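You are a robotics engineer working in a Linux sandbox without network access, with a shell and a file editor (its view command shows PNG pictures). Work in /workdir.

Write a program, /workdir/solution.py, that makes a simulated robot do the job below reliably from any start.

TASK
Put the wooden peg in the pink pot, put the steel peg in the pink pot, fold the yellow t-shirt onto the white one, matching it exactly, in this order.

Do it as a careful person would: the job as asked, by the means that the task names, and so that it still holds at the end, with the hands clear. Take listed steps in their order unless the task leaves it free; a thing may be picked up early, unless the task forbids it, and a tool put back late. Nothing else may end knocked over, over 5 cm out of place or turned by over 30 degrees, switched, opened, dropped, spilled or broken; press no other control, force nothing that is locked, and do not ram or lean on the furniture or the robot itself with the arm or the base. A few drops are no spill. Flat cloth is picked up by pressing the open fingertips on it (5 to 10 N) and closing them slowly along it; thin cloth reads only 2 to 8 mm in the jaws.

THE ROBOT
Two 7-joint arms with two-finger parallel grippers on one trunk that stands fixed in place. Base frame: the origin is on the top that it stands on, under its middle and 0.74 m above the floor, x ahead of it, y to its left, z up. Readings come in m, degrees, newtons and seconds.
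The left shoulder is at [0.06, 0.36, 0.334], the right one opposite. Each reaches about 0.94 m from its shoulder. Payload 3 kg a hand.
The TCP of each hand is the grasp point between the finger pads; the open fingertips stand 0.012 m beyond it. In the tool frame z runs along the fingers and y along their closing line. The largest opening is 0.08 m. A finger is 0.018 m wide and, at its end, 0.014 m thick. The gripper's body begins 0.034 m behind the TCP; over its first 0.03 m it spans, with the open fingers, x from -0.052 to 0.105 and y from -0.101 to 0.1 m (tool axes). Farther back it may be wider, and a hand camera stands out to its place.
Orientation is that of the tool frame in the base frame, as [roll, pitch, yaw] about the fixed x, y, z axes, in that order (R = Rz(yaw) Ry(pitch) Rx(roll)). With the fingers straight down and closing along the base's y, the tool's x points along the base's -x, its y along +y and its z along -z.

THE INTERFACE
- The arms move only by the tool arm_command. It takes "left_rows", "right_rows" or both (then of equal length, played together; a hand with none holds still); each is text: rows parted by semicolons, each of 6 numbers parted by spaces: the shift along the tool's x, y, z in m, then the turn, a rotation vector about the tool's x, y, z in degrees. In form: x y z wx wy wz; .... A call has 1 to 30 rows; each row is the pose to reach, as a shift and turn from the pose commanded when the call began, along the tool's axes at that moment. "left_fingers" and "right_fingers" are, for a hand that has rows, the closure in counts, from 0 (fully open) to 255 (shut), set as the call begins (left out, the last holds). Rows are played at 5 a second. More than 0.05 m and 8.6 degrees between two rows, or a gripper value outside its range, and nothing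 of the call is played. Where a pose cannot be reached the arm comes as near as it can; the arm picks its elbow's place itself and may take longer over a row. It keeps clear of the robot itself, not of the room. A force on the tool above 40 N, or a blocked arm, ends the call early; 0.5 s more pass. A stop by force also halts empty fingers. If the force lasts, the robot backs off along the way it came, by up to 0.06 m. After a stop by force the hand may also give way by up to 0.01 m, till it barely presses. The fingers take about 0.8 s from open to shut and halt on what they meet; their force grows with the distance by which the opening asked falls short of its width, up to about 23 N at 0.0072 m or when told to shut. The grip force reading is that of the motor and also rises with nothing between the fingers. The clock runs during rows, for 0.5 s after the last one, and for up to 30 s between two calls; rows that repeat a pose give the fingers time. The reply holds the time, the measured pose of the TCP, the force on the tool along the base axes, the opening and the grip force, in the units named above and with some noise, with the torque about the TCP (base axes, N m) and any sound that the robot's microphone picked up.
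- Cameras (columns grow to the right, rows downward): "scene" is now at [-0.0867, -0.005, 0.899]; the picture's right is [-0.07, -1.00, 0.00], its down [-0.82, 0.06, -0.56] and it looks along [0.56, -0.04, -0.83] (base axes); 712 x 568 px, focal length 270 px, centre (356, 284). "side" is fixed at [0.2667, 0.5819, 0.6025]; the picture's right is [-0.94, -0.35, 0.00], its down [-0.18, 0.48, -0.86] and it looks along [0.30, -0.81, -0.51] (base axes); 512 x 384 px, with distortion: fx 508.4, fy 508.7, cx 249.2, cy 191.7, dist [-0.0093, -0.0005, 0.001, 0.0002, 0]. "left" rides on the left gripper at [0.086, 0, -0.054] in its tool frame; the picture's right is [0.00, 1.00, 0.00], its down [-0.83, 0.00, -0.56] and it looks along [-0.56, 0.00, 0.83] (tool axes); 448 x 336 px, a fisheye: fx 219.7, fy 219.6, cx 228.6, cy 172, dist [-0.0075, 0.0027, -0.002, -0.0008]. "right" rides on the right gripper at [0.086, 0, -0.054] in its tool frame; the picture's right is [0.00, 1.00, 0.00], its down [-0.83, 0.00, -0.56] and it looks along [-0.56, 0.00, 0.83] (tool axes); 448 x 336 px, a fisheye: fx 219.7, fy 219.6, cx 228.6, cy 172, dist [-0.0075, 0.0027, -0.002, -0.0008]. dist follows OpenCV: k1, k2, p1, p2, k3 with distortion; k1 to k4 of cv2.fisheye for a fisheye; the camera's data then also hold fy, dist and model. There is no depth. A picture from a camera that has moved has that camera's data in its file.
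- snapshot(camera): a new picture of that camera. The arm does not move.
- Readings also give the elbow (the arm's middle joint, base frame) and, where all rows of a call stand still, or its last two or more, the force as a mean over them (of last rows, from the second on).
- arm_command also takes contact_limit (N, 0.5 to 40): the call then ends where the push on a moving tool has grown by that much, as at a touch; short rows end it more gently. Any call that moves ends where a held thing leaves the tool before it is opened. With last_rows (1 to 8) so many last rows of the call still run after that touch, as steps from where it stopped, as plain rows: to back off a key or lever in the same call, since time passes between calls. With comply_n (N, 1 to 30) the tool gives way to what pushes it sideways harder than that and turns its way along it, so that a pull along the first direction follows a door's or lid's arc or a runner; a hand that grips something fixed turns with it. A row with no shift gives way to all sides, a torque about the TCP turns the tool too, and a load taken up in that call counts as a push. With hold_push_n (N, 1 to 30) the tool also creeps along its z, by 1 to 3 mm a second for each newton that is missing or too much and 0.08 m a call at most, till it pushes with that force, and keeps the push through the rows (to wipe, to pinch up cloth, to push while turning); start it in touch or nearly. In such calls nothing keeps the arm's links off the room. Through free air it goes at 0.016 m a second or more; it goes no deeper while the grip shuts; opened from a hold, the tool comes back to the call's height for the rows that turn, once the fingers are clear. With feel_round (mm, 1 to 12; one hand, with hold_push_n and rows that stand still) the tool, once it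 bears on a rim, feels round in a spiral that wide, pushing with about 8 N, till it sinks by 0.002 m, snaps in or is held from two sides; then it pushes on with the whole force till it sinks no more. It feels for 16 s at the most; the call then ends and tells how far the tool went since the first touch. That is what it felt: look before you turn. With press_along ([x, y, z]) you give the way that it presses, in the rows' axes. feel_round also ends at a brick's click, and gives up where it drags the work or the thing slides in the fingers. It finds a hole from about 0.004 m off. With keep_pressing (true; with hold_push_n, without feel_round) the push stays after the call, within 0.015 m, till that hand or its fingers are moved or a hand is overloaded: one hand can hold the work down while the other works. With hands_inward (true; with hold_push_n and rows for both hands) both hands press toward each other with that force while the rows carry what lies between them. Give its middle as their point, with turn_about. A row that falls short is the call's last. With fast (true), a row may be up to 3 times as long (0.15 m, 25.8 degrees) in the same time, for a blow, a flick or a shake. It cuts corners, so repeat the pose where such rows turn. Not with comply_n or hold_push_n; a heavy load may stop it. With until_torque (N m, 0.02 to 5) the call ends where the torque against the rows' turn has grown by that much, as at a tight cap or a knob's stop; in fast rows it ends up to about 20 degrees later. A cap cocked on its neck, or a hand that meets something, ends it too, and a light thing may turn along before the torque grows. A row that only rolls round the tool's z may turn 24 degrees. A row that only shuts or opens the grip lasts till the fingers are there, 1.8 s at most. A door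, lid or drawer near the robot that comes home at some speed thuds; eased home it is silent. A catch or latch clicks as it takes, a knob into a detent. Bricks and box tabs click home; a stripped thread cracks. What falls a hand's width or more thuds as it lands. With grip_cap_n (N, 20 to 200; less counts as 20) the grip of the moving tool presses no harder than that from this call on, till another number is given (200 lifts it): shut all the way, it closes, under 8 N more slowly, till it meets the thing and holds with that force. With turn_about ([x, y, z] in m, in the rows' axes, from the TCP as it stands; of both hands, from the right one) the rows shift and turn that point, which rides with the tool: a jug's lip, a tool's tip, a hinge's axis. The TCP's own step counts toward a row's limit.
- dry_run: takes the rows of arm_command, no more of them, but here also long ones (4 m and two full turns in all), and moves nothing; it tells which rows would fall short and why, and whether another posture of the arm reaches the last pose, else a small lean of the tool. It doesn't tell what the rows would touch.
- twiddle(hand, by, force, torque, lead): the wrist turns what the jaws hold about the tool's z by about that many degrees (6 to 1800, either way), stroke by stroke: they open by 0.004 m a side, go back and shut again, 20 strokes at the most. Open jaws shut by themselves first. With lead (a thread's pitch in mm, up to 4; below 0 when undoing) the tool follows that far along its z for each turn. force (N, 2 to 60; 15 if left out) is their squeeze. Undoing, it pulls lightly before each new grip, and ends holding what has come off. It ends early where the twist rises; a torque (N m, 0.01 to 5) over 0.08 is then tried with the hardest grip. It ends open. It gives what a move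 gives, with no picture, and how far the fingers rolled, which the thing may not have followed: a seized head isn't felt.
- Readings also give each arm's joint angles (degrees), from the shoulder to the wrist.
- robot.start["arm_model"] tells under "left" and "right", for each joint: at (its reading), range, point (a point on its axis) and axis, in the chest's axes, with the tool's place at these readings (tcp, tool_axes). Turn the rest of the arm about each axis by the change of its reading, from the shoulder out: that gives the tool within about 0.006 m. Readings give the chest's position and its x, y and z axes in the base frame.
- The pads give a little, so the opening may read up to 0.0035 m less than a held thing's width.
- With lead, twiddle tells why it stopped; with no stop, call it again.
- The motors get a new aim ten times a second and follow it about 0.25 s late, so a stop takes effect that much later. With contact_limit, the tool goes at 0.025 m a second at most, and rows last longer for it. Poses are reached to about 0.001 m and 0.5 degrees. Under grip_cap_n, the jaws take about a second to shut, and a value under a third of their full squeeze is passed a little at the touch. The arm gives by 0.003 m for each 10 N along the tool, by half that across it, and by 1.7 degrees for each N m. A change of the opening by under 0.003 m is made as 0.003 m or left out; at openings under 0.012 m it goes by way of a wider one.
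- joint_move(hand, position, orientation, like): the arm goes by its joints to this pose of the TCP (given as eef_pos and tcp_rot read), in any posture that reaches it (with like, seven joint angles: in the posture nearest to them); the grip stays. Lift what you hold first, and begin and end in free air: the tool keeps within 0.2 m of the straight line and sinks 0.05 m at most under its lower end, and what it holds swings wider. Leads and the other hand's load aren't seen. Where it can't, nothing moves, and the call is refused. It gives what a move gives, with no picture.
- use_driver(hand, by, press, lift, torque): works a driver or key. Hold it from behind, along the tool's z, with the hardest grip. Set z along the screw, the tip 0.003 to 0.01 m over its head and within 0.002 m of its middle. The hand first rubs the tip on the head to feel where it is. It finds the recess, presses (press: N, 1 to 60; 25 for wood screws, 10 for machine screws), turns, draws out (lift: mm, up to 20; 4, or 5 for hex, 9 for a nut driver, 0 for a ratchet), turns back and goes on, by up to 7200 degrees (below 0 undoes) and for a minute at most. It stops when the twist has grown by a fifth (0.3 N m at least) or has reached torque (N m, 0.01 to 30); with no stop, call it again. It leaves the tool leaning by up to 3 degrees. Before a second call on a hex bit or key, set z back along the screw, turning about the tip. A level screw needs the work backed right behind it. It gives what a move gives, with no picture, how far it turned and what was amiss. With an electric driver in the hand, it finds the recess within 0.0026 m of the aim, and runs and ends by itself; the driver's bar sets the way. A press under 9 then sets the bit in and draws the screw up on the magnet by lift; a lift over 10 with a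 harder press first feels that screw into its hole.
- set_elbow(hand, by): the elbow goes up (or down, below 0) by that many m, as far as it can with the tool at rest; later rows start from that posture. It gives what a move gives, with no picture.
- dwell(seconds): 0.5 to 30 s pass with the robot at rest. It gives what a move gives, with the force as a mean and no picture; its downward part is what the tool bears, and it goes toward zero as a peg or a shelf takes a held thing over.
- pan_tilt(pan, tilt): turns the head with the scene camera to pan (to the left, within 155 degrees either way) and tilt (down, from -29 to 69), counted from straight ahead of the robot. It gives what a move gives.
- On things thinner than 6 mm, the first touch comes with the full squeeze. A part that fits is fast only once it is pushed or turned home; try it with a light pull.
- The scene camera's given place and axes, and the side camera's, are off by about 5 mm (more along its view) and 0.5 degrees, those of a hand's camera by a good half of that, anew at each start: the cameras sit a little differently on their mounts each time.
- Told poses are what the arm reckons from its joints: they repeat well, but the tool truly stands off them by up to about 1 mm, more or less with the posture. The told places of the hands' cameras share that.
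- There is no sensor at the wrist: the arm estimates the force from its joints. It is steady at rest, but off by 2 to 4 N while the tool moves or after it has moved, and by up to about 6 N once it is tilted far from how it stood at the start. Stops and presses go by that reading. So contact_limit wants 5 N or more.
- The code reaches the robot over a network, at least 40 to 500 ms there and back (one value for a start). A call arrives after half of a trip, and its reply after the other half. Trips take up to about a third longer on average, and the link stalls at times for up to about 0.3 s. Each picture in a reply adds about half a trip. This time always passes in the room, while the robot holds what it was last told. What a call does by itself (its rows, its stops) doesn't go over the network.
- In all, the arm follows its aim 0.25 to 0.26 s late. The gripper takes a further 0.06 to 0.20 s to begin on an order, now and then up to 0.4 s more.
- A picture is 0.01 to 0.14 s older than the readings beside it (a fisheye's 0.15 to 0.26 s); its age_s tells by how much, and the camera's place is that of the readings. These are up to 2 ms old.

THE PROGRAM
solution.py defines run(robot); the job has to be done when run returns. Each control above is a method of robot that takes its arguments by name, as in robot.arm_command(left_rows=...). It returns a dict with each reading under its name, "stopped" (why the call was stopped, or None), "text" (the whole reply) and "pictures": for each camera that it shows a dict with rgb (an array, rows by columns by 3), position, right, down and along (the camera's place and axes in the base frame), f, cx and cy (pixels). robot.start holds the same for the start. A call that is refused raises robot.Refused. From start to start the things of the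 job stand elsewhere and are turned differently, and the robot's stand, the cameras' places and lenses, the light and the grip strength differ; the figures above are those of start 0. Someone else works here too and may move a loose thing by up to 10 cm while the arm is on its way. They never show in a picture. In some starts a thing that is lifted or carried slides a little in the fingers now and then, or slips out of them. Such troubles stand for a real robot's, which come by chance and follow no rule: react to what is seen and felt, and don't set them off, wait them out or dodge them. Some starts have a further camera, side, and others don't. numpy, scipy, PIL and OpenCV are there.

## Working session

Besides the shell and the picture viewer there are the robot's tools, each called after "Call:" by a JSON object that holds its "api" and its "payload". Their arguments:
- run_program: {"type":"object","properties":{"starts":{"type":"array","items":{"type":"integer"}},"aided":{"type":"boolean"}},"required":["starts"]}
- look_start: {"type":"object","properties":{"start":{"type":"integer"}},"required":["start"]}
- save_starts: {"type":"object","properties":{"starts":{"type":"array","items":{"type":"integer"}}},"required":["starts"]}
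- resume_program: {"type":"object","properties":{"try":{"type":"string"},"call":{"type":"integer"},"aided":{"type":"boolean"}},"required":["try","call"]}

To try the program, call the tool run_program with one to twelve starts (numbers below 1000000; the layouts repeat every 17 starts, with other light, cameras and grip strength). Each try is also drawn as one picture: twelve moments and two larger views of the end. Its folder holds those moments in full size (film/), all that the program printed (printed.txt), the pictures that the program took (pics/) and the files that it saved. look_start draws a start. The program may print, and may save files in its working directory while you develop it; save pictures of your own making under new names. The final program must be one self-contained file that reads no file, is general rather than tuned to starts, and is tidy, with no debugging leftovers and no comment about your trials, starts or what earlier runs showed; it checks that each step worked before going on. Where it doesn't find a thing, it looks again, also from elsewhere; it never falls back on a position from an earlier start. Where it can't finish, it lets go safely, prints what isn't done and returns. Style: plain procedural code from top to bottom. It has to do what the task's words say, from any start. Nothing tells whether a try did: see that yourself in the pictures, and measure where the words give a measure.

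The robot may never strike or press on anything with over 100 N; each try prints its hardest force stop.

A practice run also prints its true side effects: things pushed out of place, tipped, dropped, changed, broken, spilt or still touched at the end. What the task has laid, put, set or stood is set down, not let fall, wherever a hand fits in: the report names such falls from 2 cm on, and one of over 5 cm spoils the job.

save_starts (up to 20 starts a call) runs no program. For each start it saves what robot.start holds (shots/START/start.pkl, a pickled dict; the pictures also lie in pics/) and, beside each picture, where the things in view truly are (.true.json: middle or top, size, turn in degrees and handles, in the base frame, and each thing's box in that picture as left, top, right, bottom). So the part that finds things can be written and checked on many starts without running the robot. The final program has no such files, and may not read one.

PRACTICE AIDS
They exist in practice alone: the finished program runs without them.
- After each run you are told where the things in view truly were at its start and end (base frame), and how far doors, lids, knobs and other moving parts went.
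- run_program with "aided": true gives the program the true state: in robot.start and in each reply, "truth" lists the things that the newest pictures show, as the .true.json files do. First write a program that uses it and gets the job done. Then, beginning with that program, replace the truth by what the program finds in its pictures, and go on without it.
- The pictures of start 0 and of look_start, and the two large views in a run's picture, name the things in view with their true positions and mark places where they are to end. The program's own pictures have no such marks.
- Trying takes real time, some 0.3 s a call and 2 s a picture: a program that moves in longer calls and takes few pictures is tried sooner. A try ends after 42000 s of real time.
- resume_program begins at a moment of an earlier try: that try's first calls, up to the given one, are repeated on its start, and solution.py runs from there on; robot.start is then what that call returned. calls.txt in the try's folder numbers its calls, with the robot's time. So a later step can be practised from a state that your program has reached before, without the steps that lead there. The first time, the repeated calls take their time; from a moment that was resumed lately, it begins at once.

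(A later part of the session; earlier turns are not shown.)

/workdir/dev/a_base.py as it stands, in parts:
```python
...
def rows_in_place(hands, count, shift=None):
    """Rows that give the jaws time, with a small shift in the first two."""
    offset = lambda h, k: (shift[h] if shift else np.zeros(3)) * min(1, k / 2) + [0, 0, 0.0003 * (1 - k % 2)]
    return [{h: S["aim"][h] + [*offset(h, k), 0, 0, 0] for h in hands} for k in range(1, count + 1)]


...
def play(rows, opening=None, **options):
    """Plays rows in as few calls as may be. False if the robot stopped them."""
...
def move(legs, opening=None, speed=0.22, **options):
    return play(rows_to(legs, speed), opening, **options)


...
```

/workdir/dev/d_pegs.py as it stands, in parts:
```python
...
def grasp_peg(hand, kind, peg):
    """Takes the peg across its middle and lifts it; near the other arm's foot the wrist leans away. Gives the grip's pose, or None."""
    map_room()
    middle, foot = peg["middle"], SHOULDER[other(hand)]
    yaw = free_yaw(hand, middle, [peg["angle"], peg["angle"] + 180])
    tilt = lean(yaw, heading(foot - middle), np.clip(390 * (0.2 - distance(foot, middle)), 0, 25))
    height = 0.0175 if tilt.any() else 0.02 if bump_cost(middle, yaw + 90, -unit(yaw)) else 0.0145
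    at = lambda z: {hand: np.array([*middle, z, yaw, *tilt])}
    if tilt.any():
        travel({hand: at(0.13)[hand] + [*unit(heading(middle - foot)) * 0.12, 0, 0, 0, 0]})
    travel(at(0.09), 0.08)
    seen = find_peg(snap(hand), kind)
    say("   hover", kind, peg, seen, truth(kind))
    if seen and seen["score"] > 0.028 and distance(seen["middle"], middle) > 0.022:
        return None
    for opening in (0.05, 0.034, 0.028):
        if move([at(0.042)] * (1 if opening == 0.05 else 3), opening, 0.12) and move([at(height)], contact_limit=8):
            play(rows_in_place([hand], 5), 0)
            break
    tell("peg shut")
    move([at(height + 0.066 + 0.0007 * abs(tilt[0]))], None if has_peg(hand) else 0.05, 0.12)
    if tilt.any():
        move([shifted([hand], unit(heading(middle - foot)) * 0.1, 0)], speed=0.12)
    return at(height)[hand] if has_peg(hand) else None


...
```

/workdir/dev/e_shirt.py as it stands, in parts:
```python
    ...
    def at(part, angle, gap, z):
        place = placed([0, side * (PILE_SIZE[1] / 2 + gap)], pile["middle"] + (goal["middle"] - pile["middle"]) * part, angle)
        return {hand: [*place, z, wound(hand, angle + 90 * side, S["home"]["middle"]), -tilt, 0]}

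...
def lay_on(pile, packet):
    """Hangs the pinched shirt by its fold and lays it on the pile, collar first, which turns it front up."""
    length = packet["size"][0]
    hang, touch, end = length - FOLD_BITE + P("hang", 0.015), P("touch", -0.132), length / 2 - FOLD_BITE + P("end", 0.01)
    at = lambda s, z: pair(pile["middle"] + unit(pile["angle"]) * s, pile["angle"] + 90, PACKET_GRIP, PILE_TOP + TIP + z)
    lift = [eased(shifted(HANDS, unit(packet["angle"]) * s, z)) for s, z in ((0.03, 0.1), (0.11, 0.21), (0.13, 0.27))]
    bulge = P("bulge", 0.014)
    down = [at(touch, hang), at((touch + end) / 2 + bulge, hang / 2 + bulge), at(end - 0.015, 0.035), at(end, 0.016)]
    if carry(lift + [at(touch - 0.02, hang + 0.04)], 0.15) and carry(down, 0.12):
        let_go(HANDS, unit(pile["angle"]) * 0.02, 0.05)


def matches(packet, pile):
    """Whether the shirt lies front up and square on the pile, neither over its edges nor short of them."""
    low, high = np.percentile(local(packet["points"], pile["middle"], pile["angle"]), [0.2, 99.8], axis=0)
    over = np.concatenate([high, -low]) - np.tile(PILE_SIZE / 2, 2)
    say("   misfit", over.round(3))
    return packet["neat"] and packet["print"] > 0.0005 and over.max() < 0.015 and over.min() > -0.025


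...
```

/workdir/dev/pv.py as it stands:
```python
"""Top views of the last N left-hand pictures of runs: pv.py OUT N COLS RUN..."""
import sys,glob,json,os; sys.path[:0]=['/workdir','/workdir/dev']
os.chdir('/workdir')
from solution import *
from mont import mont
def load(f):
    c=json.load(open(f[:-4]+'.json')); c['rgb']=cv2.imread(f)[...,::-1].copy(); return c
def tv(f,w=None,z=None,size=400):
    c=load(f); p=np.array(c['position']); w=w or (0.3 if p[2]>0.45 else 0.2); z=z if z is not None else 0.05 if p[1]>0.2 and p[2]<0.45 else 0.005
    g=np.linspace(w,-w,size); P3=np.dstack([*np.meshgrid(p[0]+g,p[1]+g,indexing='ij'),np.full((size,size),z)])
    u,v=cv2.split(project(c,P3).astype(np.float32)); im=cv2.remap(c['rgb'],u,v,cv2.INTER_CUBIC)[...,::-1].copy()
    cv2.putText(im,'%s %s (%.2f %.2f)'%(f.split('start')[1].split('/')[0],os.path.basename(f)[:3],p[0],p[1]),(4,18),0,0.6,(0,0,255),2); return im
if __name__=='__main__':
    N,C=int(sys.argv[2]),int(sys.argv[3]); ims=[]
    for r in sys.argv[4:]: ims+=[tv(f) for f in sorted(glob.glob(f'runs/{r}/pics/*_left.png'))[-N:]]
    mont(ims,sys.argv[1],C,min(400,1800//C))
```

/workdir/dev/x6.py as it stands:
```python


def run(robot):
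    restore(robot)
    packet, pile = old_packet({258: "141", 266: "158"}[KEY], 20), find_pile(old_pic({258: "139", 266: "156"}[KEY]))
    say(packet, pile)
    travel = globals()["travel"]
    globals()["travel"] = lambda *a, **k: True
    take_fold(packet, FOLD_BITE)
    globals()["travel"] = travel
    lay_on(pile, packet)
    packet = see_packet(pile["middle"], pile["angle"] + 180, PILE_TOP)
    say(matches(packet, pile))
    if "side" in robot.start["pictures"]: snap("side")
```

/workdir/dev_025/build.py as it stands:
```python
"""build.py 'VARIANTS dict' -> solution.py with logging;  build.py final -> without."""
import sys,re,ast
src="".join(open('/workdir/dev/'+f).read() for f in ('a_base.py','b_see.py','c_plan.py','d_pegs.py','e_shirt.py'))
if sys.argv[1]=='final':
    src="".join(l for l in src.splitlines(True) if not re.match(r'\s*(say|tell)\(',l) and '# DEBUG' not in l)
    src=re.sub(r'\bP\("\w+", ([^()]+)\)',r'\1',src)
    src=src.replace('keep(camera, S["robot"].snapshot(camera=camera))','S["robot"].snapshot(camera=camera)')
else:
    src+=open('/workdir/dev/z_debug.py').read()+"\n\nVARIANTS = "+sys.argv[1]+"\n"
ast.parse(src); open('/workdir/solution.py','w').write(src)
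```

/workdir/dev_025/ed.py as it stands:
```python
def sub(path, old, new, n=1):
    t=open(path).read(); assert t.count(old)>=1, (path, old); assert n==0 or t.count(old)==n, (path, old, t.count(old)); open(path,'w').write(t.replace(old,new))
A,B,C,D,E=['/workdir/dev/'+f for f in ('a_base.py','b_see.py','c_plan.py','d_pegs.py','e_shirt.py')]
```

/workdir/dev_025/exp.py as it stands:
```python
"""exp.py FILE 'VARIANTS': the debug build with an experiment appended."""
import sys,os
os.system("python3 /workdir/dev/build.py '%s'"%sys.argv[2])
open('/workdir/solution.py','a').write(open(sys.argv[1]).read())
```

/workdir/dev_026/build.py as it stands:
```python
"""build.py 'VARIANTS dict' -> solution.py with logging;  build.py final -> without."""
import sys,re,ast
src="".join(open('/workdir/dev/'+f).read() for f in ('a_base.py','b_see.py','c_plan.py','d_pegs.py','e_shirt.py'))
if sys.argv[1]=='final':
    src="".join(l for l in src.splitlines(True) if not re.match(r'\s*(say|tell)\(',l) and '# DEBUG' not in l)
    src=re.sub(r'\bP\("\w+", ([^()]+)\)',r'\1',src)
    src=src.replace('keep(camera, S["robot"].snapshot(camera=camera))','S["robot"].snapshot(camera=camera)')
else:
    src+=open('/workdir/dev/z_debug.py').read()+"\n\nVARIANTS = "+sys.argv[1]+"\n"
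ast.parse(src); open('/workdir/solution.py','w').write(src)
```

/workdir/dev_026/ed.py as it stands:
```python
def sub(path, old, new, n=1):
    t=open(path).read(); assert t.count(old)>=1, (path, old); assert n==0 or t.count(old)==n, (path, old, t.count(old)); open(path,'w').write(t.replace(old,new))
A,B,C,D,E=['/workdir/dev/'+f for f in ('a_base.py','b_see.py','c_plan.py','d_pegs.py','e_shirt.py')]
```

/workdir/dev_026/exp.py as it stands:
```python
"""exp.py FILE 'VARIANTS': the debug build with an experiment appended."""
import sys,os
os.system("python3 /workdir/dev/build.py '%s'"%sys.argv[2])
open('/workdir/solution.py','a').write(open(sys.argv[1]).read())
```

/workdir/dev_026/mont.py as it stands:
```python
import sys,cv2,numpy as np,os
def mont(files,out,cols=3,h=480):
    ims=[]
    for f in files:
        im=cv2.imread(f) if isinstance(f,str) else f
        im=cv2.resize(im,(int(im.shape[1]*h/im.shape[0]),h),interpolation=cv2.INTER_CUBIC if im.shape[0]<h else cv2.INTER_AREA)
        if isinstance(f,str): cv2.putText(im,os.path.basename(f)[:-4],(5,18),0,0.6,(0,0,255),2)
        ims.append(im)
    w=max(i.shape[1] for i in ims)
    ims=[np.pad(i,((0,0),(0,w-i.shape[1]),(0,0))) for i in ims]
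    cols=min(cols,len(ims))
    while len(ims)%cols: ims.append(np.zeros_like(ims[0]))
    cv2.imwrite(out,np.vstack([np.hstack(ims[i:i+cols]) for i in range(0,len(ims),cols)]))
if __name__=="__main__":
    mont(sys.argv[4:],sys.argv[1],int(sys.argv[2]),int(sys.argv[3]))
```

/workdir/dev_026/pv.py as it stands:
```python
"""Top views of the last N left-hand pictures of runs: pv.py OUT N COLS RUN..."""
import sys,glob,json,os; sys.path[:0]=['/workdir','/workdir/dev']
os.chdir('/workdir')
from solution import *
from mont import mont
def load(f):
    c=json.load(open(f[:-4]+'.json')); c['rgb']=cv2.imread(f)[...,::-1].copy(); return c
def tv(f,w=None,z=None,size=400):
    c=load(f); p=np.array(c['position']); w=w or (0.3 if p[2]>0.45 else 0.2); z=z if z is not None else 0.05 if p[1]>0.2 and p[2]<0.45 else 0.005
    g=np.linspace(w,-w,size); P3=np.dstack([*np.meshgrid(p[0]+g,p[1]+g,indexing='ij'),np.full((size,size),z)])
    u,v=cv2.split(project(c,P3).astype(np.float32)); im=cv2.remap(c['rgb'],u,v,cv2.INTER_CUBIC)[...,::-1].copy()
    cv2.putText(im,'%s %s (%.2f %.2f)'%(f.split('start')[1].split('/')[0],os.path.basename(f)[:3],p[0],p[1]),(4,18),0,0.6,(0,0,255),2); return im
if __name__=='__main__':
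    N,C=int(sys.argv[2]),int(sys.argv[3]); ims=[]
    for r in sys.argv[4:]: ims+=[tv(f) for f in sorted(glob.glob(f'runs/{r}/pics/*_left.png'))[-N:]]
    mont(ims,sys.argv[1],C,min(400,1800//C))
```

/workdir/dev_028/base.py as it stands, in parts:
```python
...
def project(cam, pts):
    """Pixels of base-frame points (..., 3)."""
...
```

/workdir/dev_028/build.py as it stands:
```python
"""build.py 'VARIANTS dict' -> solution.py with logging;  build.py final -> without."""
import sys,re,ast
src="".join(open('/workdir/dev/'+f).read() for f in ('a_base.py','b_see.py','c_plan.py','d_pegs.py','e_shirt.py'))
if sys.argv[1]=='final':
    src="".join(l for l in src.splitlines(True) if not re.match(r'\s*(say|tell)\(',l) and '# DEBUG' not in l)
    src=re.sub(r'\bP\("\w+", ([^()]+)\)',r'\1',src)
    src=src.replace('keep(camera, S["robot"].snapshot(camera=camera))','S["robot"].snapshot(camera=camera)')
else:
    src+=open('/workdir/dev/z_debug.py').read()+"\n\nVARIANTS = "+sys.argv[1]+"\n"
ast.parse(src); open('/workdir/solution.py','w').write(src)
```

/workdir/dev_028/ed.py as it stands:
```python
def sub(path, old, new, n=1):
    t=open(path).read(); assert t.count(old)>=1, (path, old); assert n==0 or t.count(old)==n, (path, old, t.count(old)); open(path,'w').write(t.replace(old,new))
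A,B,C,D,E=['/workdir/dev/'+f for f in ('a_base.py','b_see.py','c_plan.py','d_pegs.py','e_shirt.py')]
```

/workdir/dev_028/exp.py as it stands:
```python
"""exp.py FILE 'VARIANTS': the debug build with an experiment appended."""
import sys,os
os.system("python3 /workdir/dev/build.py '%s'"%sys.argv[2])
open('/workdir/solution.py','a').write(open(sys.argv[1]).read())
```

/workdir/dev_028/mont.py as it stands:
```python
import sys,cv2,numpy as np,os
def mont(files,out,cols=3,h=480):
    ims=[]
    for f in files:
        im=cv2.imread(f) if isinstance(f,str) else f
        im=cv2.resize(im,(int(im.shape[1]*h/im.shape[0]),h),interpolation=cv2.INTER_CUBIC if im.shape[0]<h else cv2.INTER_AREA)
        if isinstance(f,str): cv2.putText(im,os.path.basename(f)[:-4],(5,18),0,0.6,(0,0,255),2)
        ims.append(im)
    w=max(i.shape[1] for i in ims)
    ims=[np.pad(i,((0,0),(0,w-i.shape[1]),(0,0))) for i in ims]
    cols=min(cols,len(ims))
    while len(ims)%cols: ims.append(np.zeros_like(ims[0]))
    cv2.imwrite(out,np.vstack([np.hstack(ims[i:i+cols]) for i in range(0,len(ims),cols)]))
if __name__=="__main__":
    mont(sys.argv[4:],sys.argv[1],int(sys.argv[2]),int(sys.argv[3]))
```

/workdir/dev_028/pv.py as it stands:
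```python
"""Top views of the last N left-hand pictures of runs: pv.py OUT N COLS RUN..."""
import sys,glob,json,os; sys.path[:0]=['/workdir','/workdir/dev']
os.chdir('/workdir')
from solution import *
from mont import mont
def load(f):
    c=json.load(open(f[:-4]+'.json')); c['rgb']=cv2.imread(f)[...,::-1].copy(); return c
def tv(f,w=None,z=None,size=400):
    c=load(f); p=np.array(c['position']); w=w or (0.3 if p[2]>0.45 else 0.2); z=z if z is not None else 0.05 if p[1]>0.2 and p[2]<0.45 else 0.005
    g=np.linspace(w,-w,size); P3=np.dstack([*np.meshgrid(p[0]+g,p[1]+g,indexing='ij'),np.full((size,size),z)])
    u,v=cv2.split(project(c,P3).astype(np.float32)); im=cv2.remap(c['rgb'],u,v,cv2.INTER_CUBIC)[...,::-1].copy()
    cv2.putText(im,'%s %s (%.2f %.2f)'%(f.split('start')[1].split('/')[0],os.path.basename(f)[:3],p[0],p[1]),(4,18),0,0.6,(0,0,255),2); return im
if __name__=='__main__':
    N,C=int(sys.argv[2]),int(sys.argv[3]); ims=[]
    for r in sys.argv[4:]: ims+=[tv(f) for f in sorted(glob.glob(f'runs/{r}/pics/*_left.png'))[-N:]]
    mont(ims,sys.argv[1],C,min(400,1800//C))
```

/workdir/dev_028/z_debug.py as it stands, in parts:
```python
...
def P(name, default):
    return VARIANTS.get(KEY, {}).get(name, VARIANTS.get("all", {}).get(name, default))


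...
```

Call:
{"api": "resume_program", "payload": {"try": "028_start258", "call": 114, "aided": true}}

```text
start 258: the program ran to its end; ended at 261 s after 9 calls; force stops 0; side effects: ws pile was pushed out of place; picture: runs/032_start258/film.png
truly, at the start (base frame, m): wooden peg middle [0.613, -0.123, 0.008], turned -54.0 degrees; pink pot middle [0.47, -0.215, 0.025], turned -54.0 degrees; steel peg middle [0.607, -0.271, 0.008], turned 59.0 degrees; yellow t-shirt middle [0.517, 0.161, 0.032], its own corners (two of the hem, then the upper outer ends) [[0.596, 0.165, 0.001], [0.524, 0.157, 0.001], [0.468, 0.259, 0.001], [0.572, 0.084, 0.001]], the middle of its top edge [0.433, 0.183, 0.005], 20% lying open
truly, at the end (base frame, m): wooden peg middle [0.471, -0.215, 0.012], turned -53.0 degrees; pink pot middle [0.47, -0.215, 0.025], turned -54.0 degrees; steel peg middle [0.47, -0.215, 0.028], turned 36.0 degrees; yellow t-shirt middle [0.519, 0.293, 0.056], its own corners (two of the hem, then the upper outer ends) [[0.43, 0.256, 0.046], [0.452, 0.343, 0.058], [0.488, 0.347, 0.058], [0.492, 0.24, 0.053]], the middle of its top edge [0.406, 0.298, 0.037], 26% lying open; folded white t-shirt middle [0.523, 0.295, 0.031], turned 88.0 degrees; folded blue t-shirt middle [0.524, 0.294, 0.01], turned 87.0 degrees
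```

```bash
cd /workdir; cat runs/032_start258/log.txt | cut -c1-260; python3 dev/pv.py v/m.png 1 1 032_start258; python3 - <<'E'
import sys,glob; sys.path[:0]=['/workdir','/workdir/dev']
from pv import *
cv2.imwrite('v/m.png',tv(sorted(glob.glob('runs/032_start258/pics/*_left.png'))[-1],0.17,0.05,700))
E
```

```text
   fit {middle:[0.536 0.536] angle:-0.500 score:0.124} 4 0.959 0.054
   fit {middle:[0.520 0.294] angle:-2.500 score:0.109} 2.332 1.000 0.061
{middle:[0.435 0.017] area:0.035 print:0.000 angle:14 size:[0.210 0.169]} {middle:[0.520 0.294] angle:-2.500 score:0.109}
[pressed] t=236.4 real=55 | l 0.324 0.062 0.019 -76 0 0 F[-0.8, 1.7, 9.2] w0.0629 | r 0.362 -0.073 0.020 104 0 -1 F[-1.5, 0.3, 10.7] w0.0629
   change [-0.0002 0.0004]
[shut] t=238.5 real=113 | l 0.351 0.068 0.019 -76 0 0 F[-2.9, -1.8, 10.9] w0.0070 | r 0.390 -0.066 0.020 104 0 -0 F[-1.5, 0.8, 9.2] w0.0070
[carried] t=243.6 real=239 | l 0.371 0.372 0.276 -92 1 -9 F[1.4, -2.3, -1.0] w0.0067 | r 0.366 0.230 0.275 88 -1 9 F[-1.3, 0.7, 0.0] w0.0070
[carried] t=248.1 real=382 | l 0.595 0.363 0.069 -92 -0 -0 F[-3.4, -1.0, 3.1] w0.0067 | r 0.590 0.220 0.070 87 5 -4 F[-2.7, 1.2, 0.7] w0.0070
   unwind left [97 -22 -68 124 -38 81 -45] [-4 -9 26 127 -17 70 -62]
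#1see: area 0.0360 print 0.0022 {centre:[0.519 0.293 0.056] top_z:0.079 own_corners:[[0.430 0.256 0.046] [0.452 0.343 0.058] [0.488 0.347 0.058] [0.492 0.240 0.053]] lies_open:0.260 neck:[0.406 0.298 0.037]}
[see] t=260.9 real=475 | l 0.520 0.234 0.339 -90 -21 0 F[-0.1, -0.6, 1.1] w0.0799 | r 0.478 -0.323 0.300 87 -0 -0 F[0.0, 0.5, -0.3] w0.0799
   packet [0.511 0.291] 178 [0.208 0.175] fill 0.993 True
   misfit [-0.019 -0.009 0.0010 -0.0010]
True
```

View /workdir/v/m.png

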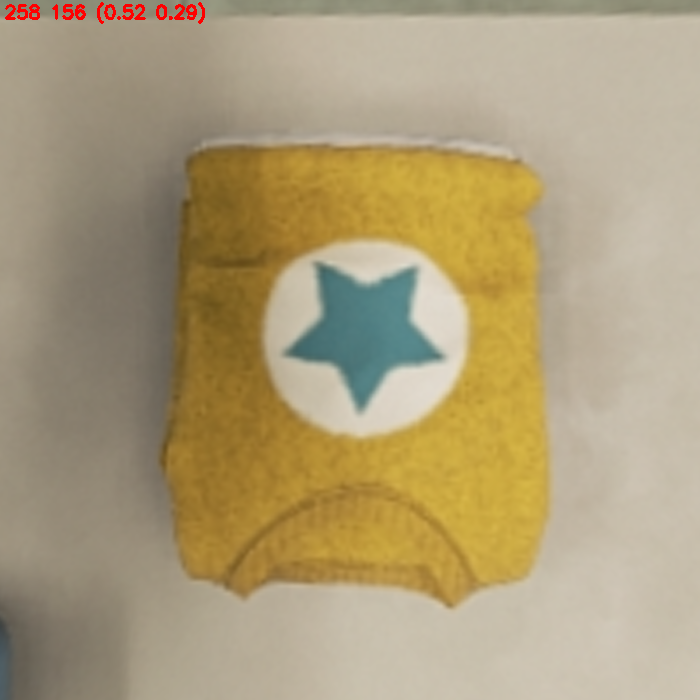

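```bash
cd /workdir; ls runs/032_start258/pics runs/032_start258/film; python3 dev/t24.py runs/032_start258 2>&1 | tail -2; cat dev/t24.py
```

```text
runs/032_start258/film:
00_229s.png
01_229s.png
02_244s.png
03_244s.png
04_244s.png
05_244s.png
06_257s.png
07_257s.png
08_257s.png
09_257s.png
10_261s.png
11_261s.png

runs/032_start258/pics:
156_left.json
156_left.png
    raise self._value
IndexError: list index out of range
"""Full extents of the shirt on the pile, before the pile is pushed back."""
import sys,glob,os; sys.path[:0]=['/workdir','/workdir/dev']
import numpy as np
from pv import *
import solution as M
M.say=lambda *a:None
def measure(r):
    fs=[f for f in sorted(glob.glob(f'{r}/pics/*_left.png')) if not os.path.basename(f).startswith('000')]
    S['near']=within(np.array([0.3,0]),0.9); S['table']=np.ones(GRID.shape[:2],bool)
    cams=[load(f) for f in fs]; r2=load(sorted(glob.glob(f'{r}/pics/*_right.png'))[1])
    S['near']=within(np.array([0.35,0.1]),0.62); sh=find_shirt(cams[0]) or find_shirt(r2)
    if not sh: return r+' ?'
    S['table']=find_table([cams[0],r2],sh); S['near']=morph(S['table'],cv2.MORPH_DILATE,0.03)
    pile=None; out=[]; before=None
    for f,c in list(zip(fs,cams))[-9:]:
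        if not 0.38<c['position'][2]<0.46: continue
        s=find_shirt(c,0.05); here=s is not None and distance(s['middle'],c['position'])<0.08
        if not here:
            pile=find_pile(c) or pile
        elif s['print']<0.0005:
            t=find_shirt(c,0.015); before=box_of(t['points'],25,30)[2]
        elif pile and distance(s['middle'],pile['middle'])<0.05:
            res=0.0005; a,b=np.meshgrid(np.arange(-0.17,0.17,res),np.arange(-0.15,0.15,res),indexing='ij')
            P3=np.dstack([placed(np.dstack([a,b]),pile['middle'],pile['angle']),np.full(a.shape,0.05)])
            u,v=cv2.split(project(c,P3).astype(np.float32)); im=cv2.remap(c['rgb'].astype(np.float32),u,v,cv2.INTER_LINEAR)
            y=cv2.morphologyEx(coloured(im,'yellow').astype(np.uint8),cv2.MORPH_OPEN,np.ones((3,3)))>0
            n,lab,st,_=cv2.connectedComponentsWithStats(y.astype(np.uint8)); y=lab==1+st[1:,4].argmax()
            t=cv2.morphologyEx(coloured(im,'teal').astype(np.uint8),cv2.MORPH_OPEN,np.ones((7,7)))>0; t&=ndimage.binary_fill_holes(y)
            w=lambda s:np.ptp(b[y&(np.abs(a-s)<0.003)])
            out.append('s %.3f %.3f (%.3f) t %.3f %.3f (%.3f) widths %.3f %.3f %.3f print %.3f %.3f'%(a[y].min(),a[y].max(),np.ptp(a[y]),b[y].min(),b[y].max(),np.ptp(b[y]),w(-0.06),w(0),w(0.08),a[t].mean(),b[t].mean()))
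    return r[-12:]+' %s '%(None if before is None else before.round(3))+'\n                           '.join(out)
if __name__=='__main__':
    from multiprocessing import Pool
    cv2.setNumThreads(1)
    for x in Pool(4).map(measure,sys.argv[1:]): print(x)
```

View /workdir/runs/032_start258/film.png

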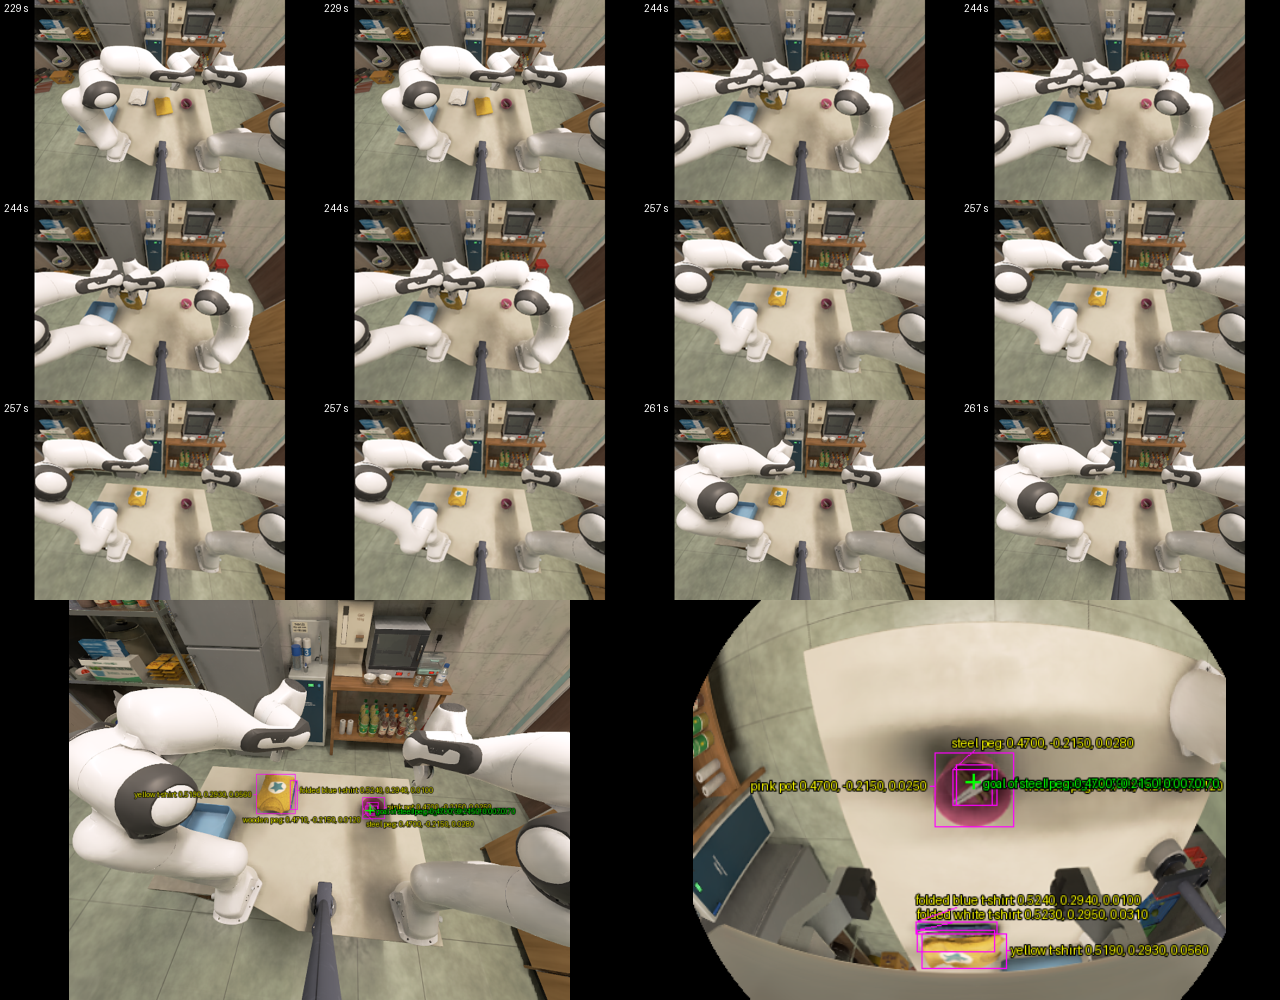

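```bash
cd /workdir; for r in runs/028_start* runs/025_start*; do echo $r $(grep -o "top_z:[0-9.]*" $r/log.txt | tail -4); done; sed -i 's/    if "side" in robot.start\["pictures"\]: snap("side")/    snap("side")/' dev/x6.py; cat dev/x5.py dev/x6.py > dev/x56.py; python3 dev/exp.py dev/x56.py '{"all":{"end":0.02}}'
```

```text
runs/028_start255 top_z:0.044 top_z:0.042 top_z:0.085 top_z:0.085
runs/028_start256 top_z:0.039 top_z:0.038 top_z:0.079 top_z:0.079
runs/028_start258 top_z:0.043 top_z:0.036 top_z:0.085 top_z:0.085
runs/028_start261 top_z:0.043 top_z:0.039 top_z:0.079 top_z:0.079
runs/028_start262 top_z:0.040 top_z:0.038 top_z:0.077 top_z:0.077
runs/028_start263 top_z:0.043 top_z:0.042 top_z:0.084 top_z:0.084
runs/028_start264 top_z:0.042 top_z:0.037 top_z:0.076 top_z:0.076
runs/028_start265 top_z:0.084 top_z:0.084 top_z:0.083 top_z:0.083
runs/028_start266 top_z:0.043 top_z:0.038 top_z:0.081 top_z:0.081
runs/028_start267 top_z:0.041 top_z:0.038 top_z:0.078 top_z:0.078
runs/028_start270
runs/028_start287 top_z:0.038 top_z:0.036 top_z:0.078 top_z:0.078
runs/025_start240 top_z:0.045 top_z:0.066 top_z:0.048 top_z:0.082
runs/025_start241 top_z:0.037 top_z:0.039 top_z:0.079 top_z:0.079
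runs/025_start242 top_z:0.038 top_z:0.042 top_z:0.042 top_z:0.046
runs/025_start243 top_z:0.047 top_z:0.044 top_z:0.081 top_z:0.081
runs/025_start244 top_z:0.043 top_z:0.047 top_z:0.035 top_z:0.036
runs/025_start245 top_z:0.034 top_z:0.033 top_z:0.038 top_z:0.049
runs/025_start246 top_z:0.051 top_z:0.039 top_z:0.039 top_z:0.030
runs/025_start247 top_z:0.041 top_z:0.044 top_z:0.078 top_z:0.078
runs/025_start249 top_z:0.037 top_z:0.035 top_z:0.075 top_z:0.075
runs/025_start250 top_z:0.038 top_z:0.035 top_z:0.042 top_z:0.030
runs/025_start252 top_z:0.044 top_z:0.042 top_z:0.075 top_z:0.075
runs/025_start253 top_z:0.051 top_z:0.049 top_z:0.047 top_z:0.045
```

Call:
{"api": "resume_program", "payload": {"try": "028_start258", "call": 114, "aided": true}}

```text
start 258: the program ran to its end; ended at 260 s after 10 calls; force stops 0; side effects: ws pile was pushed out of place; picture: runs/033_start258/film.png
truly, at the start (base frame, m): wooden peg middle [0.613, -0.123, 0.008], turned -54.0 degrees; pink pot middle [0.47, -0.215, 0.025], turned -54.0 degrees; steel peg middle [0.607, -0.271, 0.008], turned 59.0 degrees; yellow t-shirt middle [0.517, 0.161, 0.032], its own corners (two of the hem, then the upper outer ends) [[0.596, 0.165, 0.001], [0.524, 0.157, 0.001], [0.468, 0.259, 0.001], [0.572, 0.084, 0.001]], the middle of its top edge [0.433, 0.183, 0.005], 20% lying open
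truly, at the end (base frame, m): wooden peg middle [0.471, -0.215, 0.012], turned -53.0 degrees; pink pot middle [0.47, -0.215, 0.025], turned -54.0 degrees; steel peg middle [0.47, -0.215, 0.028], turned 36.0 degrees; yellow t-shirt middle [0.53, 0.293, 0.056], its own corners (two of the hem, then the upper outer ends) [[0.438, 0.257, 0.054], [0.461, 0.343, 0.059], [0.495, 0.348, 0.055], [0.503, 0.241, 0.053]], the middle of its top edge [0.42, 0.297, 0.043], 26% lying open; folded white t-shirt middle [0.523, 0.295, 0.031], turned 87.0 degrees; folded blue t-shirt middle [0.525, 0.295, 0.01], turned 87.0 degrees
```

```bash
cd /workdir; tail -6 runs/033_start258/log.txt | cut -c1-260; cat > dev/t27.py <<'E'
import sys,glob; sys.path[:0]=['/workdir','/workdir/dev']
from pv import *
ims=[]
for r in sys.argv[1:]:
    ims.append(tv(sorted(glob.glob(f'runs/{r}/pics/*_left.png'))[-1],0.17,0.05,600))
    f=sorted(glob.glob(f'runs/{r}/pics/*_side.png'))[-1]; c=load(f); u,v=project(c,[0.52,0.295,0.05]).astype(int)
    im=cv2.copyMakeBorder(c['rgb'][...,::-1],200,200,200,200,0)[v+200-130:v+200+130,u+200-130:u+200+130]
    ims.append(cv2.resize(im,(600,600),interpolation=cv2.INTER_CUBIC))
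mont(ims,'v/m.png',2,600)
E
python3 dev/t27.py 033_start258
```

```text
#1see: area 0.0370 print 0.0022 {centre:[0.530 0.293 0.056] top_z:0.077 own_corners:[[0.438 0.257 0.054] [0.461 0.343 0.059] [0.495 0.348 0.055] [0.503 0.241 0.053]] lies_open:0.260 neck:[0.420 0.297 0.043]}
[see] t=260.0 real=494 | l 0.520 0.233 0.339 -90 -21 0 F[1.3, -0.3, 0.9] w0.0799 | r 0.478 -0.323 0.300 88 0 -0 F[0.3, -0.2, 0.0] w0.0799
   packet [0.521 0.291] 180 [0.213 0.174] fill 0.994 True
   misfit [-0.007 -0.010 -0.005 -0.0010]
True
#2
```

View /workdir/v/m.png

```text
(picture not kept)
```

```bash
cd /workdir; python3 - <<'E'
exec(open('/workdir/dev/ed.py').read())
sub(E,'P("end", 0.01)','P("end", 0.02)')
sub(E,'[0.2, 99.8]','[0.05, 99.95]')
sub(D,'''        if move([at(0.042)] * (1 if opening == 0.05 else 3), opening, 0.12) and move([at(height)], contact_limit=8):
            play(rows_in_place([hand], 5), 0)
            break
''','''        if move([at(0.042)], opening, 0.12) and move([at(height)], contact_limit=8):
            play(rows_in_place([hand], 5), 0)
            break
        move([at(0.05)], speed=0.12)
''')
sub(D,'''    """Takes the peg across its middle and lifts it; near the other arm's foot the wrist leans away. Gives the grip's pose, or None."""''',
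'''    """Takes the peg across its middle and lifts it. Gives the grip's pose, or None.
    Near the other arm's foot the wrist leans away; if a finger lands on something, the jaws go down again narrower."""''')
E
python3 dev/build.py '{"all":{"pegs_only":True}}'
```

```text
(no output)
```

Call:
{"api": "run_program", "payload": {"starts": [270,1001,1018,1035,1052,1069], "aided": true}}

```text
start 270: the program ran to its end; ended at 95 s after 43 calls; force stops 0; side effects: none; picture: runs/034_start270/film.png
truly, at the start (base frame, m): wooden peg middle [0.219, -0.171, 0.008], turned 38.0 degrees; pink pot middle [0.083, -0.096, 0.025], turned 38.0 degrees; steel peg middle [0.151, -0.259, 0.008], turned 45.0 degrees; yellow t-shirt middle [0.338, 0.102, 0.032], its own corners (two of the hem, then the upper outer ends) [[0.397, 0.049, 0.001], [0.34, 0.094, 0.001], [0.372, 0.206, 0.001], [0.322, 0.009, 0.001]], the middle of its top edge [0.294, 0.177, 0.005], 20% lying open; folded white t-shirt middle [0.636, 0.349, 0.031], turned 46.0 degrees; folded blue t-shirt middle [0.634, 0.346, 0.01], turned 44.0 degrees
truly, at the end (base frame, m): wooden peg middle [0.078, -0.101, 0.012], turned -20.0 degrees; pink pot middle [0.083, -0.095, 0.025], turned 38.0 degrees; steel peg middle [0.088, -0.086, 0.012], turned -25.0 degrees; yellow t-shirt middle [0.338, 0.102, 0.032], its own corners (two of the hem, then the upper outer ends) [[0.397, 0.049, 0.001], [0.34, 0.094, 0.001], [0.372, 0.206, 0.001], [0.322, 0.009, 0.001]], the middle of its top edge [0.294, 0.177, 0.005], 20% lying open

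start 1001: the program ran to its end; ended at 91 s after 44 calls; force stops 0; side effects: none; picture: runs/034_start1001/film.png
truly, at the start (base frame, m): wooden peg middle [0.219, -0.171, 0.008], turned 38.0 degrees; pink pot middle [0.083, -0.096, 0.025], turned 38.0 degrees; steel peg middle [0.151, -0.259, 0.008], turned 45.0 degrees; yellow t-shirt middle [0.338, 0.102, 0.032], its own corners (two of the hem, then the upper outer ends) [[0.397, 0.049, 0.001], [0.34, 0.094, 0.001], [0.372, 0.206, 0.001], [0.322, 0.009, 0.001]], the middle of its top edge [0.294, 0.177, 0.005], 20% lying open; folded white t-shirt middle [0.636, 0.349, 0.031], turned 46.0 degrees; folded blue t-shirt middle [0.634, 0.346, 0.01], turned 44.0 degrees
truly, at the end (base frame, m): wooden peg middle [0.082, -0.096, 0.012], turned -20.0 degrees; pink pot middle [0.083, -0.096, 0.025], turned 38.0 degrees; steel peg middle [0.089, -0.097, 0.028], turned -19.0 degrees; yellow t-shirt middle [0.338, 0.102, 0.032], its own corners (two of the hem, then the upper outer ends) [[0.397, 0.049, 0.001], [0.34, 0.094, 0.001], [0.372, 0.206, 0.001], [0.322, 0.009, 0.001]], the middle of its top edge [0.294, 0.177, 0.005], 20% lying open

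start 1018: the program ran to its end; ended at 79 s after 43 calls; force stops 0; side effects: none; picture: runs/034_start1018/film.png
truly, at the start (base frame, m): wooden peg middle [0.219, -0.171, 0.008], turned 38.0 degrees; pink pot middle [0.083, -0.096, 0.025], turned 38.0 degrees; steel peg middle [0.151, -0.259, 0.008], turned 45.0 degrees; yellow t-shirt middle [0.338, 0.102, 0.032], its own corners (two of the hem, then the upper outer ends) [[0.397, 0.049, 0.001], [0.34, 0.094, 0.001], [0.372, 0.206, 0.001], [0.322, 0.009, 0.001]], the middle of its top edge [0.294, 0.177, 0.005], 20% lying open; folded white t-shirt middle [0.636, 0.349, 0.031], turned 46.0 degrees
truly, at the end (base frame, m): wooden peg middle [0.083, -0.104, 0.012], turned -11.0 degrees; pink pot middle [0.084, -0.095, 0.025], turned 38.0 degrees; steel peg middle [0.089, -0.086, 0.012], turned -11.0 degrees; yellow t-shirt middle [0.338, 0.102, 0.032], its own corners (two of the hem, then the upper outer ends) [[0.397, 0.049, 0.001], [0.34, 0.094, 0.001], [0.372, 0.206, 0.001], [0.322, 0.009, 0.001]], the middle of its top edge [0.294, 0.177, 0.005], 20% lying open

start 1035: the program ran to its end; ended at 81 s after 45 calls; force stops 0; side effects: steel peg was let fall 3 cm into its place; picture: runs/034_start1035/film.png
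truly, at the start (base frame, m): wooden peg middle [0.219, -0.171, 0.008], turned 38.0 degrees; pink pot middle [0.083, -0.096, 0.025], turned 38.0 degrees; steel peg middle [0.151, -0.259, 0.008], turned 45.0 degrees; yellow t-shirt middle [0.338, 0.102, 0.032], its own corners (two of the hem, then the upper outer ends) [[0.397, 0.049, 0.001], [0.34, 0.094, 0.001], [0.372, 0.206, 0.001], [0.322, 0.009, 0.001]], the middle of its top edge [0.294, 0.177, 0.005], 20% lying open; folded white t-shirt middle [0.636, 0.349, 0.031], turned 46.0 degrees; folded blue t-shirt middle [0.634, 0.346, 0.01], turned 44.0 degrees
truly, at the end (base frame, m): wooden peg middle [0.079, -0.108, 0.012], turned -31.0 degrees; pink pot middle [0.083, -0.096, 0.025], turned 38.0 degrees; steel peg middle [0.086, -0.088, 0.012], turned -38.0 degrees; yellow t-shirt middle [0.338, 0.102, 0.032], its own corners (two of the hem, then the upper outer ends) [[0.397, 0.049, 0.001], [0.34, 0.094, 0.001], [0.372, 0.206, 0.001], [0.322, 0.009, 0.001]], the middle of its top edge [0.294, 0.177, 0.005], 20% lying open

start 1052: the program ran to its end; ended at 81 s after 44 calls; force stops 0; side effects: none; picture: runs/034_start1052/film.png
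truly, at the start (base frame, m): wooden peg middle [0.219, -0.171, 0.008], turned 38.0 degrees; pink pot middle [0.083, -0.096, 0.025], turned 38.0 degrees; steel peg middle [0.151, -0.259, 0.008], turned 45.0 degrees; yellow t-shirt middle [0.338, 0.102, 0.032], its own corners (two of the hem, then the upper outer ends) [[0.397, 0.049, 0.001], [0.34, 0.094, 0.001], [0.372, 0.206, 0.001], [0.322, 0.009, 0.001]], the middle of its top edge [0.294, 0.177, 0.005], 20% lying open; folded white t-shirt middle [0.636, 0.349, 0.031], turned 46.0 degrees; folded blue t-shirt middle [0.634, 0.346, 0.01], turned 44.0 degrees
truly, at the end (base frame, m): wooden peg middle [0.089, -0.084, 0.012], turned -21.0 degrees; pink pot middle [0.083, -0.096, 0.025], turned 38.0 degrees; steel peg middle [0.078, -0.108, 0.012], turned -22.0 degrees; yellow t-shirt middle [0.338, 0.102, 0.032], its own corners (two of the hem, then the upper outer ends) [[0.397, 0.049, 0.001], [0.34, 0.094, 0.001], [0.372, 0.206, 0.001], [0.322, 0.009, 0.001]], the middle of its top edge [0.294, 0.177, 0.005], 20% lying open

start 1069: the program ran to its end; ended at 81 s after 43 calls; force stops 0; side effects: none; picture: runs/034_start1069/film.png
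truly, at the start (base frame, m): wooden peg middle [0.219, -0.171, 0.008], turned 38.0 degrees; pink pot middle [0.083, -0.096, 0.025], turned 38.0 degrees; steel peg middle [0.151, -0.259, 0.008], turned 45.0 degrees; yellow t-shirt middle [0.338, 0.102, 0.032], its own corners (two of the hem, then the upper outer ends) [[0.397, 0.049, 0.001], [0.34, 0.094, 0.001], [0.372, 0.206, 0.001], [0.322, 0.009, 0.001]], the middle of its top edge [0.294, 0.177, 0.005], 20% lying open; folded white t-shirt middle [0.636, 0.349, 0.031], turned 46.0 degrees; folded blue t-shirt middle [0.634, 0.346, 0.01], turned 44.0 degrees
truly, at the end (base frame, m): wooden peg middle [0.079, -0.098, 0.012], turned -34.0 degrees; pink pot middle [0.083, -0.095, 0.025], turned 38.0 degrees; steel peg middle [0.092, -0.085, 0.012], turned -33.0 degrees; yellow t-shirt middle [0.338, 0.102, 0.032], its own corners (two of the hem, then the upper outer ends) [[0.397, 0.049, 0.001], [0.34, 0.094, 0.001], [0.372, 0.206, 0.001], [0.322, 0.009, 0.001]], the middle of its top edge [0.294, 0.177, 0.005], 20% lying open
```

```bash
cd /workdir; for r in runs/034_start*; do echo == $r; grep "peg shut\|resync\|in pot\|peg down\|TROUBLE" $r/log.txt | cut -c1-130; done
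```

```text
== runs/034_start1001
[peg shut] t=30.1 real=94 | l 0.220 -0.174 0.020 -144 -0 0 F[-0.8, -1.1, 0.6] w0.0158 | r 0.440 -0.537 0.300 0 -0 0 F[0.8, 0.7, -1
[peg down] t=38.4 real=125 | l 0.084 -0.097 0.024 -204 -0 -0 F[1.0, -0.1, -1.3] w0.0158 | r 0.440 -0.537 0.300 0 -0 0 F[0.9, 0.7, 
#7   in pot? wooden True {middle:[0.084 -0.097] covered:0.0009} 0.000 {centre:[0.084 -0.097 0.012] yaw:-22 tilt:0}
[peg shut] t=68.7 real=213 | l 0.154 -0.260 0.017 -138 25 2 F[0.3, -0.1, -0.5] w0.0158 | r 0.440 -0.537 0.300 0 -0 0 F[0.1, 0.1, -
   resync left [0.0010 -0.0010 0.020 0.200 0.100 0.000] stopped in row 2 (left hand): the force on the tool changed by as much as 
[peg down] t=79.0 real=254 | l 0.085 -0.098 0.057 -204 0 0 F[-0.5, 0.7, 2.1] w0.0158 | r 0.440 -0.537 0.300 0 -0 0 F[-0.1, 0.3, -1
#11   in pot? steel True {middle:[0.084 -0.097] covered:0.0010} 0.0009 {centre:[0.089 -0.097 0.028] yaw:-19 tilt:0}
== runs/034_start1018
[peg shut] t=25.5 real=81 | l 0.216 -0.175 0.020 -144 -0 0 F[-0.9, -0.9, -1.4] w0.0158 | r 0.440 -0.538 0.300 0 -0 -0 F[-0.3, -0.1
[peg down] t=32.7 real=107 | l 0.082 -0.098 0.025 -204 0 -0 F[-0.3, -0.8, -0.4] w0.0158 | r 0.440 -0.538 0.300 0 -0 -0 F[-0.2, -0.
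#7   in pot? wooden True {middle:[0.080 -0.097] covered:0.0009} 0.000 {centre:[0.085 -0.099 0.012] yaw:-23 tilt:0}
[peg shut] t=59.5 real=188 | l 0.152 -0.262 0.018 -138 25 2 F[1.3, -0.9, -0.8] w0.0160 | r 0.440 -0.538 0.300 0 -0 -0 F[0.2, -0.9,
   resync left [0.000 -0.0010 0.018 0.200 -0.100 0.000] stopped in row 2 (left hand): the force on the tool changed by as much as 
[peg down] t=68.6 real=230 | l 0.080 -0.098 0.056 -204 -0 0 F[2.3, -1.5, 1.5] w0.0160 | r 0.440 -0.538 0.300 0 -0 -0 F[0.2, -0.6, 
#11   in pot? steel True {middle:[0.081 -0.097] covered:0.0017} 0.0009 {centre:[0.089 -0.086 0.012] yaw:-11 tilt:0}
== runs/034_start1035
[peg shut] t=26.1 real=78 | l 0.216 -0.176 0.020 -144 -0 0 F[1.4, -1.4, 1.0] w0.0161 | r 0.440 -0.538 0.300 0 0 0 F[0.4, -0.1, -0.
[peg down] t=33.1 real=104 | l 0.080 -0.099 0.025 -204 -0 -0 F[0.7, -0.3, 0.9] w0.0161 | r 0.440 -0.538 0.300 0 0 0 F[0.4, 0.0, -0
#7   in pot? wooden True {middle:[0.079 -0.098] covered:0.0010} 0.000 {centre:[0.085 -0.100 0.012] yaw:-23 tilt:0}
[peg shut] t=59.9 real=180 | l 0.152 -0.263 0.018 -138 25 2 F[1.3, -0.2, 1.1] w0.0159 | r 0.440 -0.537 0.300 0 0 0 F[0.6, 0.1, -0.
   resync left [0.000 -0.0010 0.017 0.100 0.100 -0.200] stopped in row 2 (left hand): the force on the tool changed by as much as 
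[peg down] t=70.0 real=225 | l 0.090 -0.098 0.055 -204 0 -0 F[1.2, -1.5, 1.2] w0.0159 | r 0.440 -0.537 0.300 0 0 0 F[0.6, 0.2, -0.
#12   in pot? steel True {middle:[0.080 -0.098] covered:0.0021} 0.0010 {centre:[0.086 -0.088 0.012] yaw:-38 tilt:90}
== runs/034_start1052
[peg shut] t=24.5 real=73 | l 0.222 -0.172 0.019 -144 -0 0 F[-1.1, -0.4, -0.8] w0.0153 | r 0.440 -0.537 0.300 -0 0 0 F[2.8, 0.1, 0
[peg down] t=32.0 real=106 | l 0.087 -0.094 0.025 -204 0 0 F[-0.2, 1.5, 3.1] w0.0153 | r 0.440 -0.537 0.300 -0 0 0 F[3.1, 0.2, 0.3
#7   in pot? wooden True {middle:[0.086 -0.096] covered:0.0009} 0.000 {centre:[0.085 -0.093 0.012] yaw:-22 tilt:0}
[peg shut] t=61.7 real=191 | l 0.156 -0.256 0.018 -138 23 2 F[-2.2, 1.7, 0.5] w0.0153 | r 0.440 -0.537 0.300 -0 0 0 F[1.8, 0.0, 0.
   resync left [0.000 0.000 0.023 0.100 0.100 -0.200] stopped in row 2 (left hand): the force on the tool changed by as much as wa
[peg down] t=71.0 real=230 | l 0.086 -0.096 0.059 -204 0 -0 F[0.3, 2.5, -0.2] w0.0153 | r 0.440 -0.537 0.300 -0 0 0 F[1.7, 0.1, 0.
#12   in pot? steel True {middle:[0.086 -0.096] covered:0.0017} 0.0009 {centre:[0.078 -0.108 0.012] yaw:-22 tilt:90}
== runs/034_start1069
[peg shut] t=24.3 real=74 | l 0.218 -0.170 0.020 -144 -0 -0 F[0.6, 0.4, 0.8] w0.0159 | r 0.440 -0.538 0.300 -0 -0 0 F[0.8, -0.4, -
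[peg down] t=33.4 real=113 | l 0.084 -0.095 0.025 -204 -0 0 F[1.8, -0.3, 0.5] w0.0159 | r 0.440 -0.538 0.300 -0 -0 0 F[0.9, -0.6, 
#7   in pot? wooden True {middle:[0.082 -0.095] covered:0.0009} 0.000 {centre:[0.083 -0.094 0.012] yaw:-25 tilt:0}
[peg shut] t=60.8 real=202 | l 0.154 -0.258 0.018 -138 24 2 F[1.5, 1.0, -0.1] w0.0159 | r 0.440 -0.538 0.300 -0 -0 0 F[0.0, -1.4, 
   resync left [-0.000 -0.000 0.021 0.100 -0.000 -0.100] stopped in row 2 (left hand): the force on the tool changed by as much as
[peg down] t=69.9 real=242 | l 0.082 -0.095 0.058 -204 -0 -0 F[0.8, -0.1, 0.8] w0.0159 | r 0.440 -0.538 0.300 -0 -0 0 F[0.2, -1.3,
#11   in pot? steel True {middle:[0.084 -0.094] covered:0.0018} 0.0009 {centre:[0.092 -0.085 0.012] yaw:-33 tilt:90}
== runs/034_start270
[peg shut] t=29.2 real=84 | l 0.216 -0.170 0.020 -144 -0 0 F[-0.7, 0.2, -0.7] w0.0160 | r 0.440 -0.538 0.300 0 -0 -0 F[0.0, -0.7, 
[peg down] t=38.2 real=118 | l 0.080 -0.093 0.025 -204 0 0 F[-1.9, 0.0, -0.1] w0.0160 | r 0.440 -0.538 0.300 0 -0 -0 F[0.0, -0.6, 
#7   in pot? wooden True {middle:[0.080 -0.092] covered:0.0009} 0.000 {centre:[0.082 -0.094 0.012] yaw:-25 tilt:0}
[peg shut] t=70.4 real=218 | l 0.148 -0.256 0.018 -138 25 3 F[-1.0, 1.3, -0.5] w0.0160 | r 0.440 -0.538 0.300 0 -0 -0 F[-1.0, 0.0,
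   resync left [-0.000 0.000 0.017 0.200 -0.000 -0.100] stopped in row 2 (left hand): the force on the tool changed by as much as 
[peg down] t=81.7 real=263 | l 0.080 -0.092 0.054 -204 -0 -0 F[-0.4, 1.4, 1.3] w0.0160 | r 0.440 -0.538 0.300 0 -0 -0 F[-0.7, -0.2
#11   in pot? steel True {middle:[0.080 -0.092] covered:0.0018} 0.0009 {centre:[0.088 -0.086 0.012] yaw:-25 tilt:0}
```

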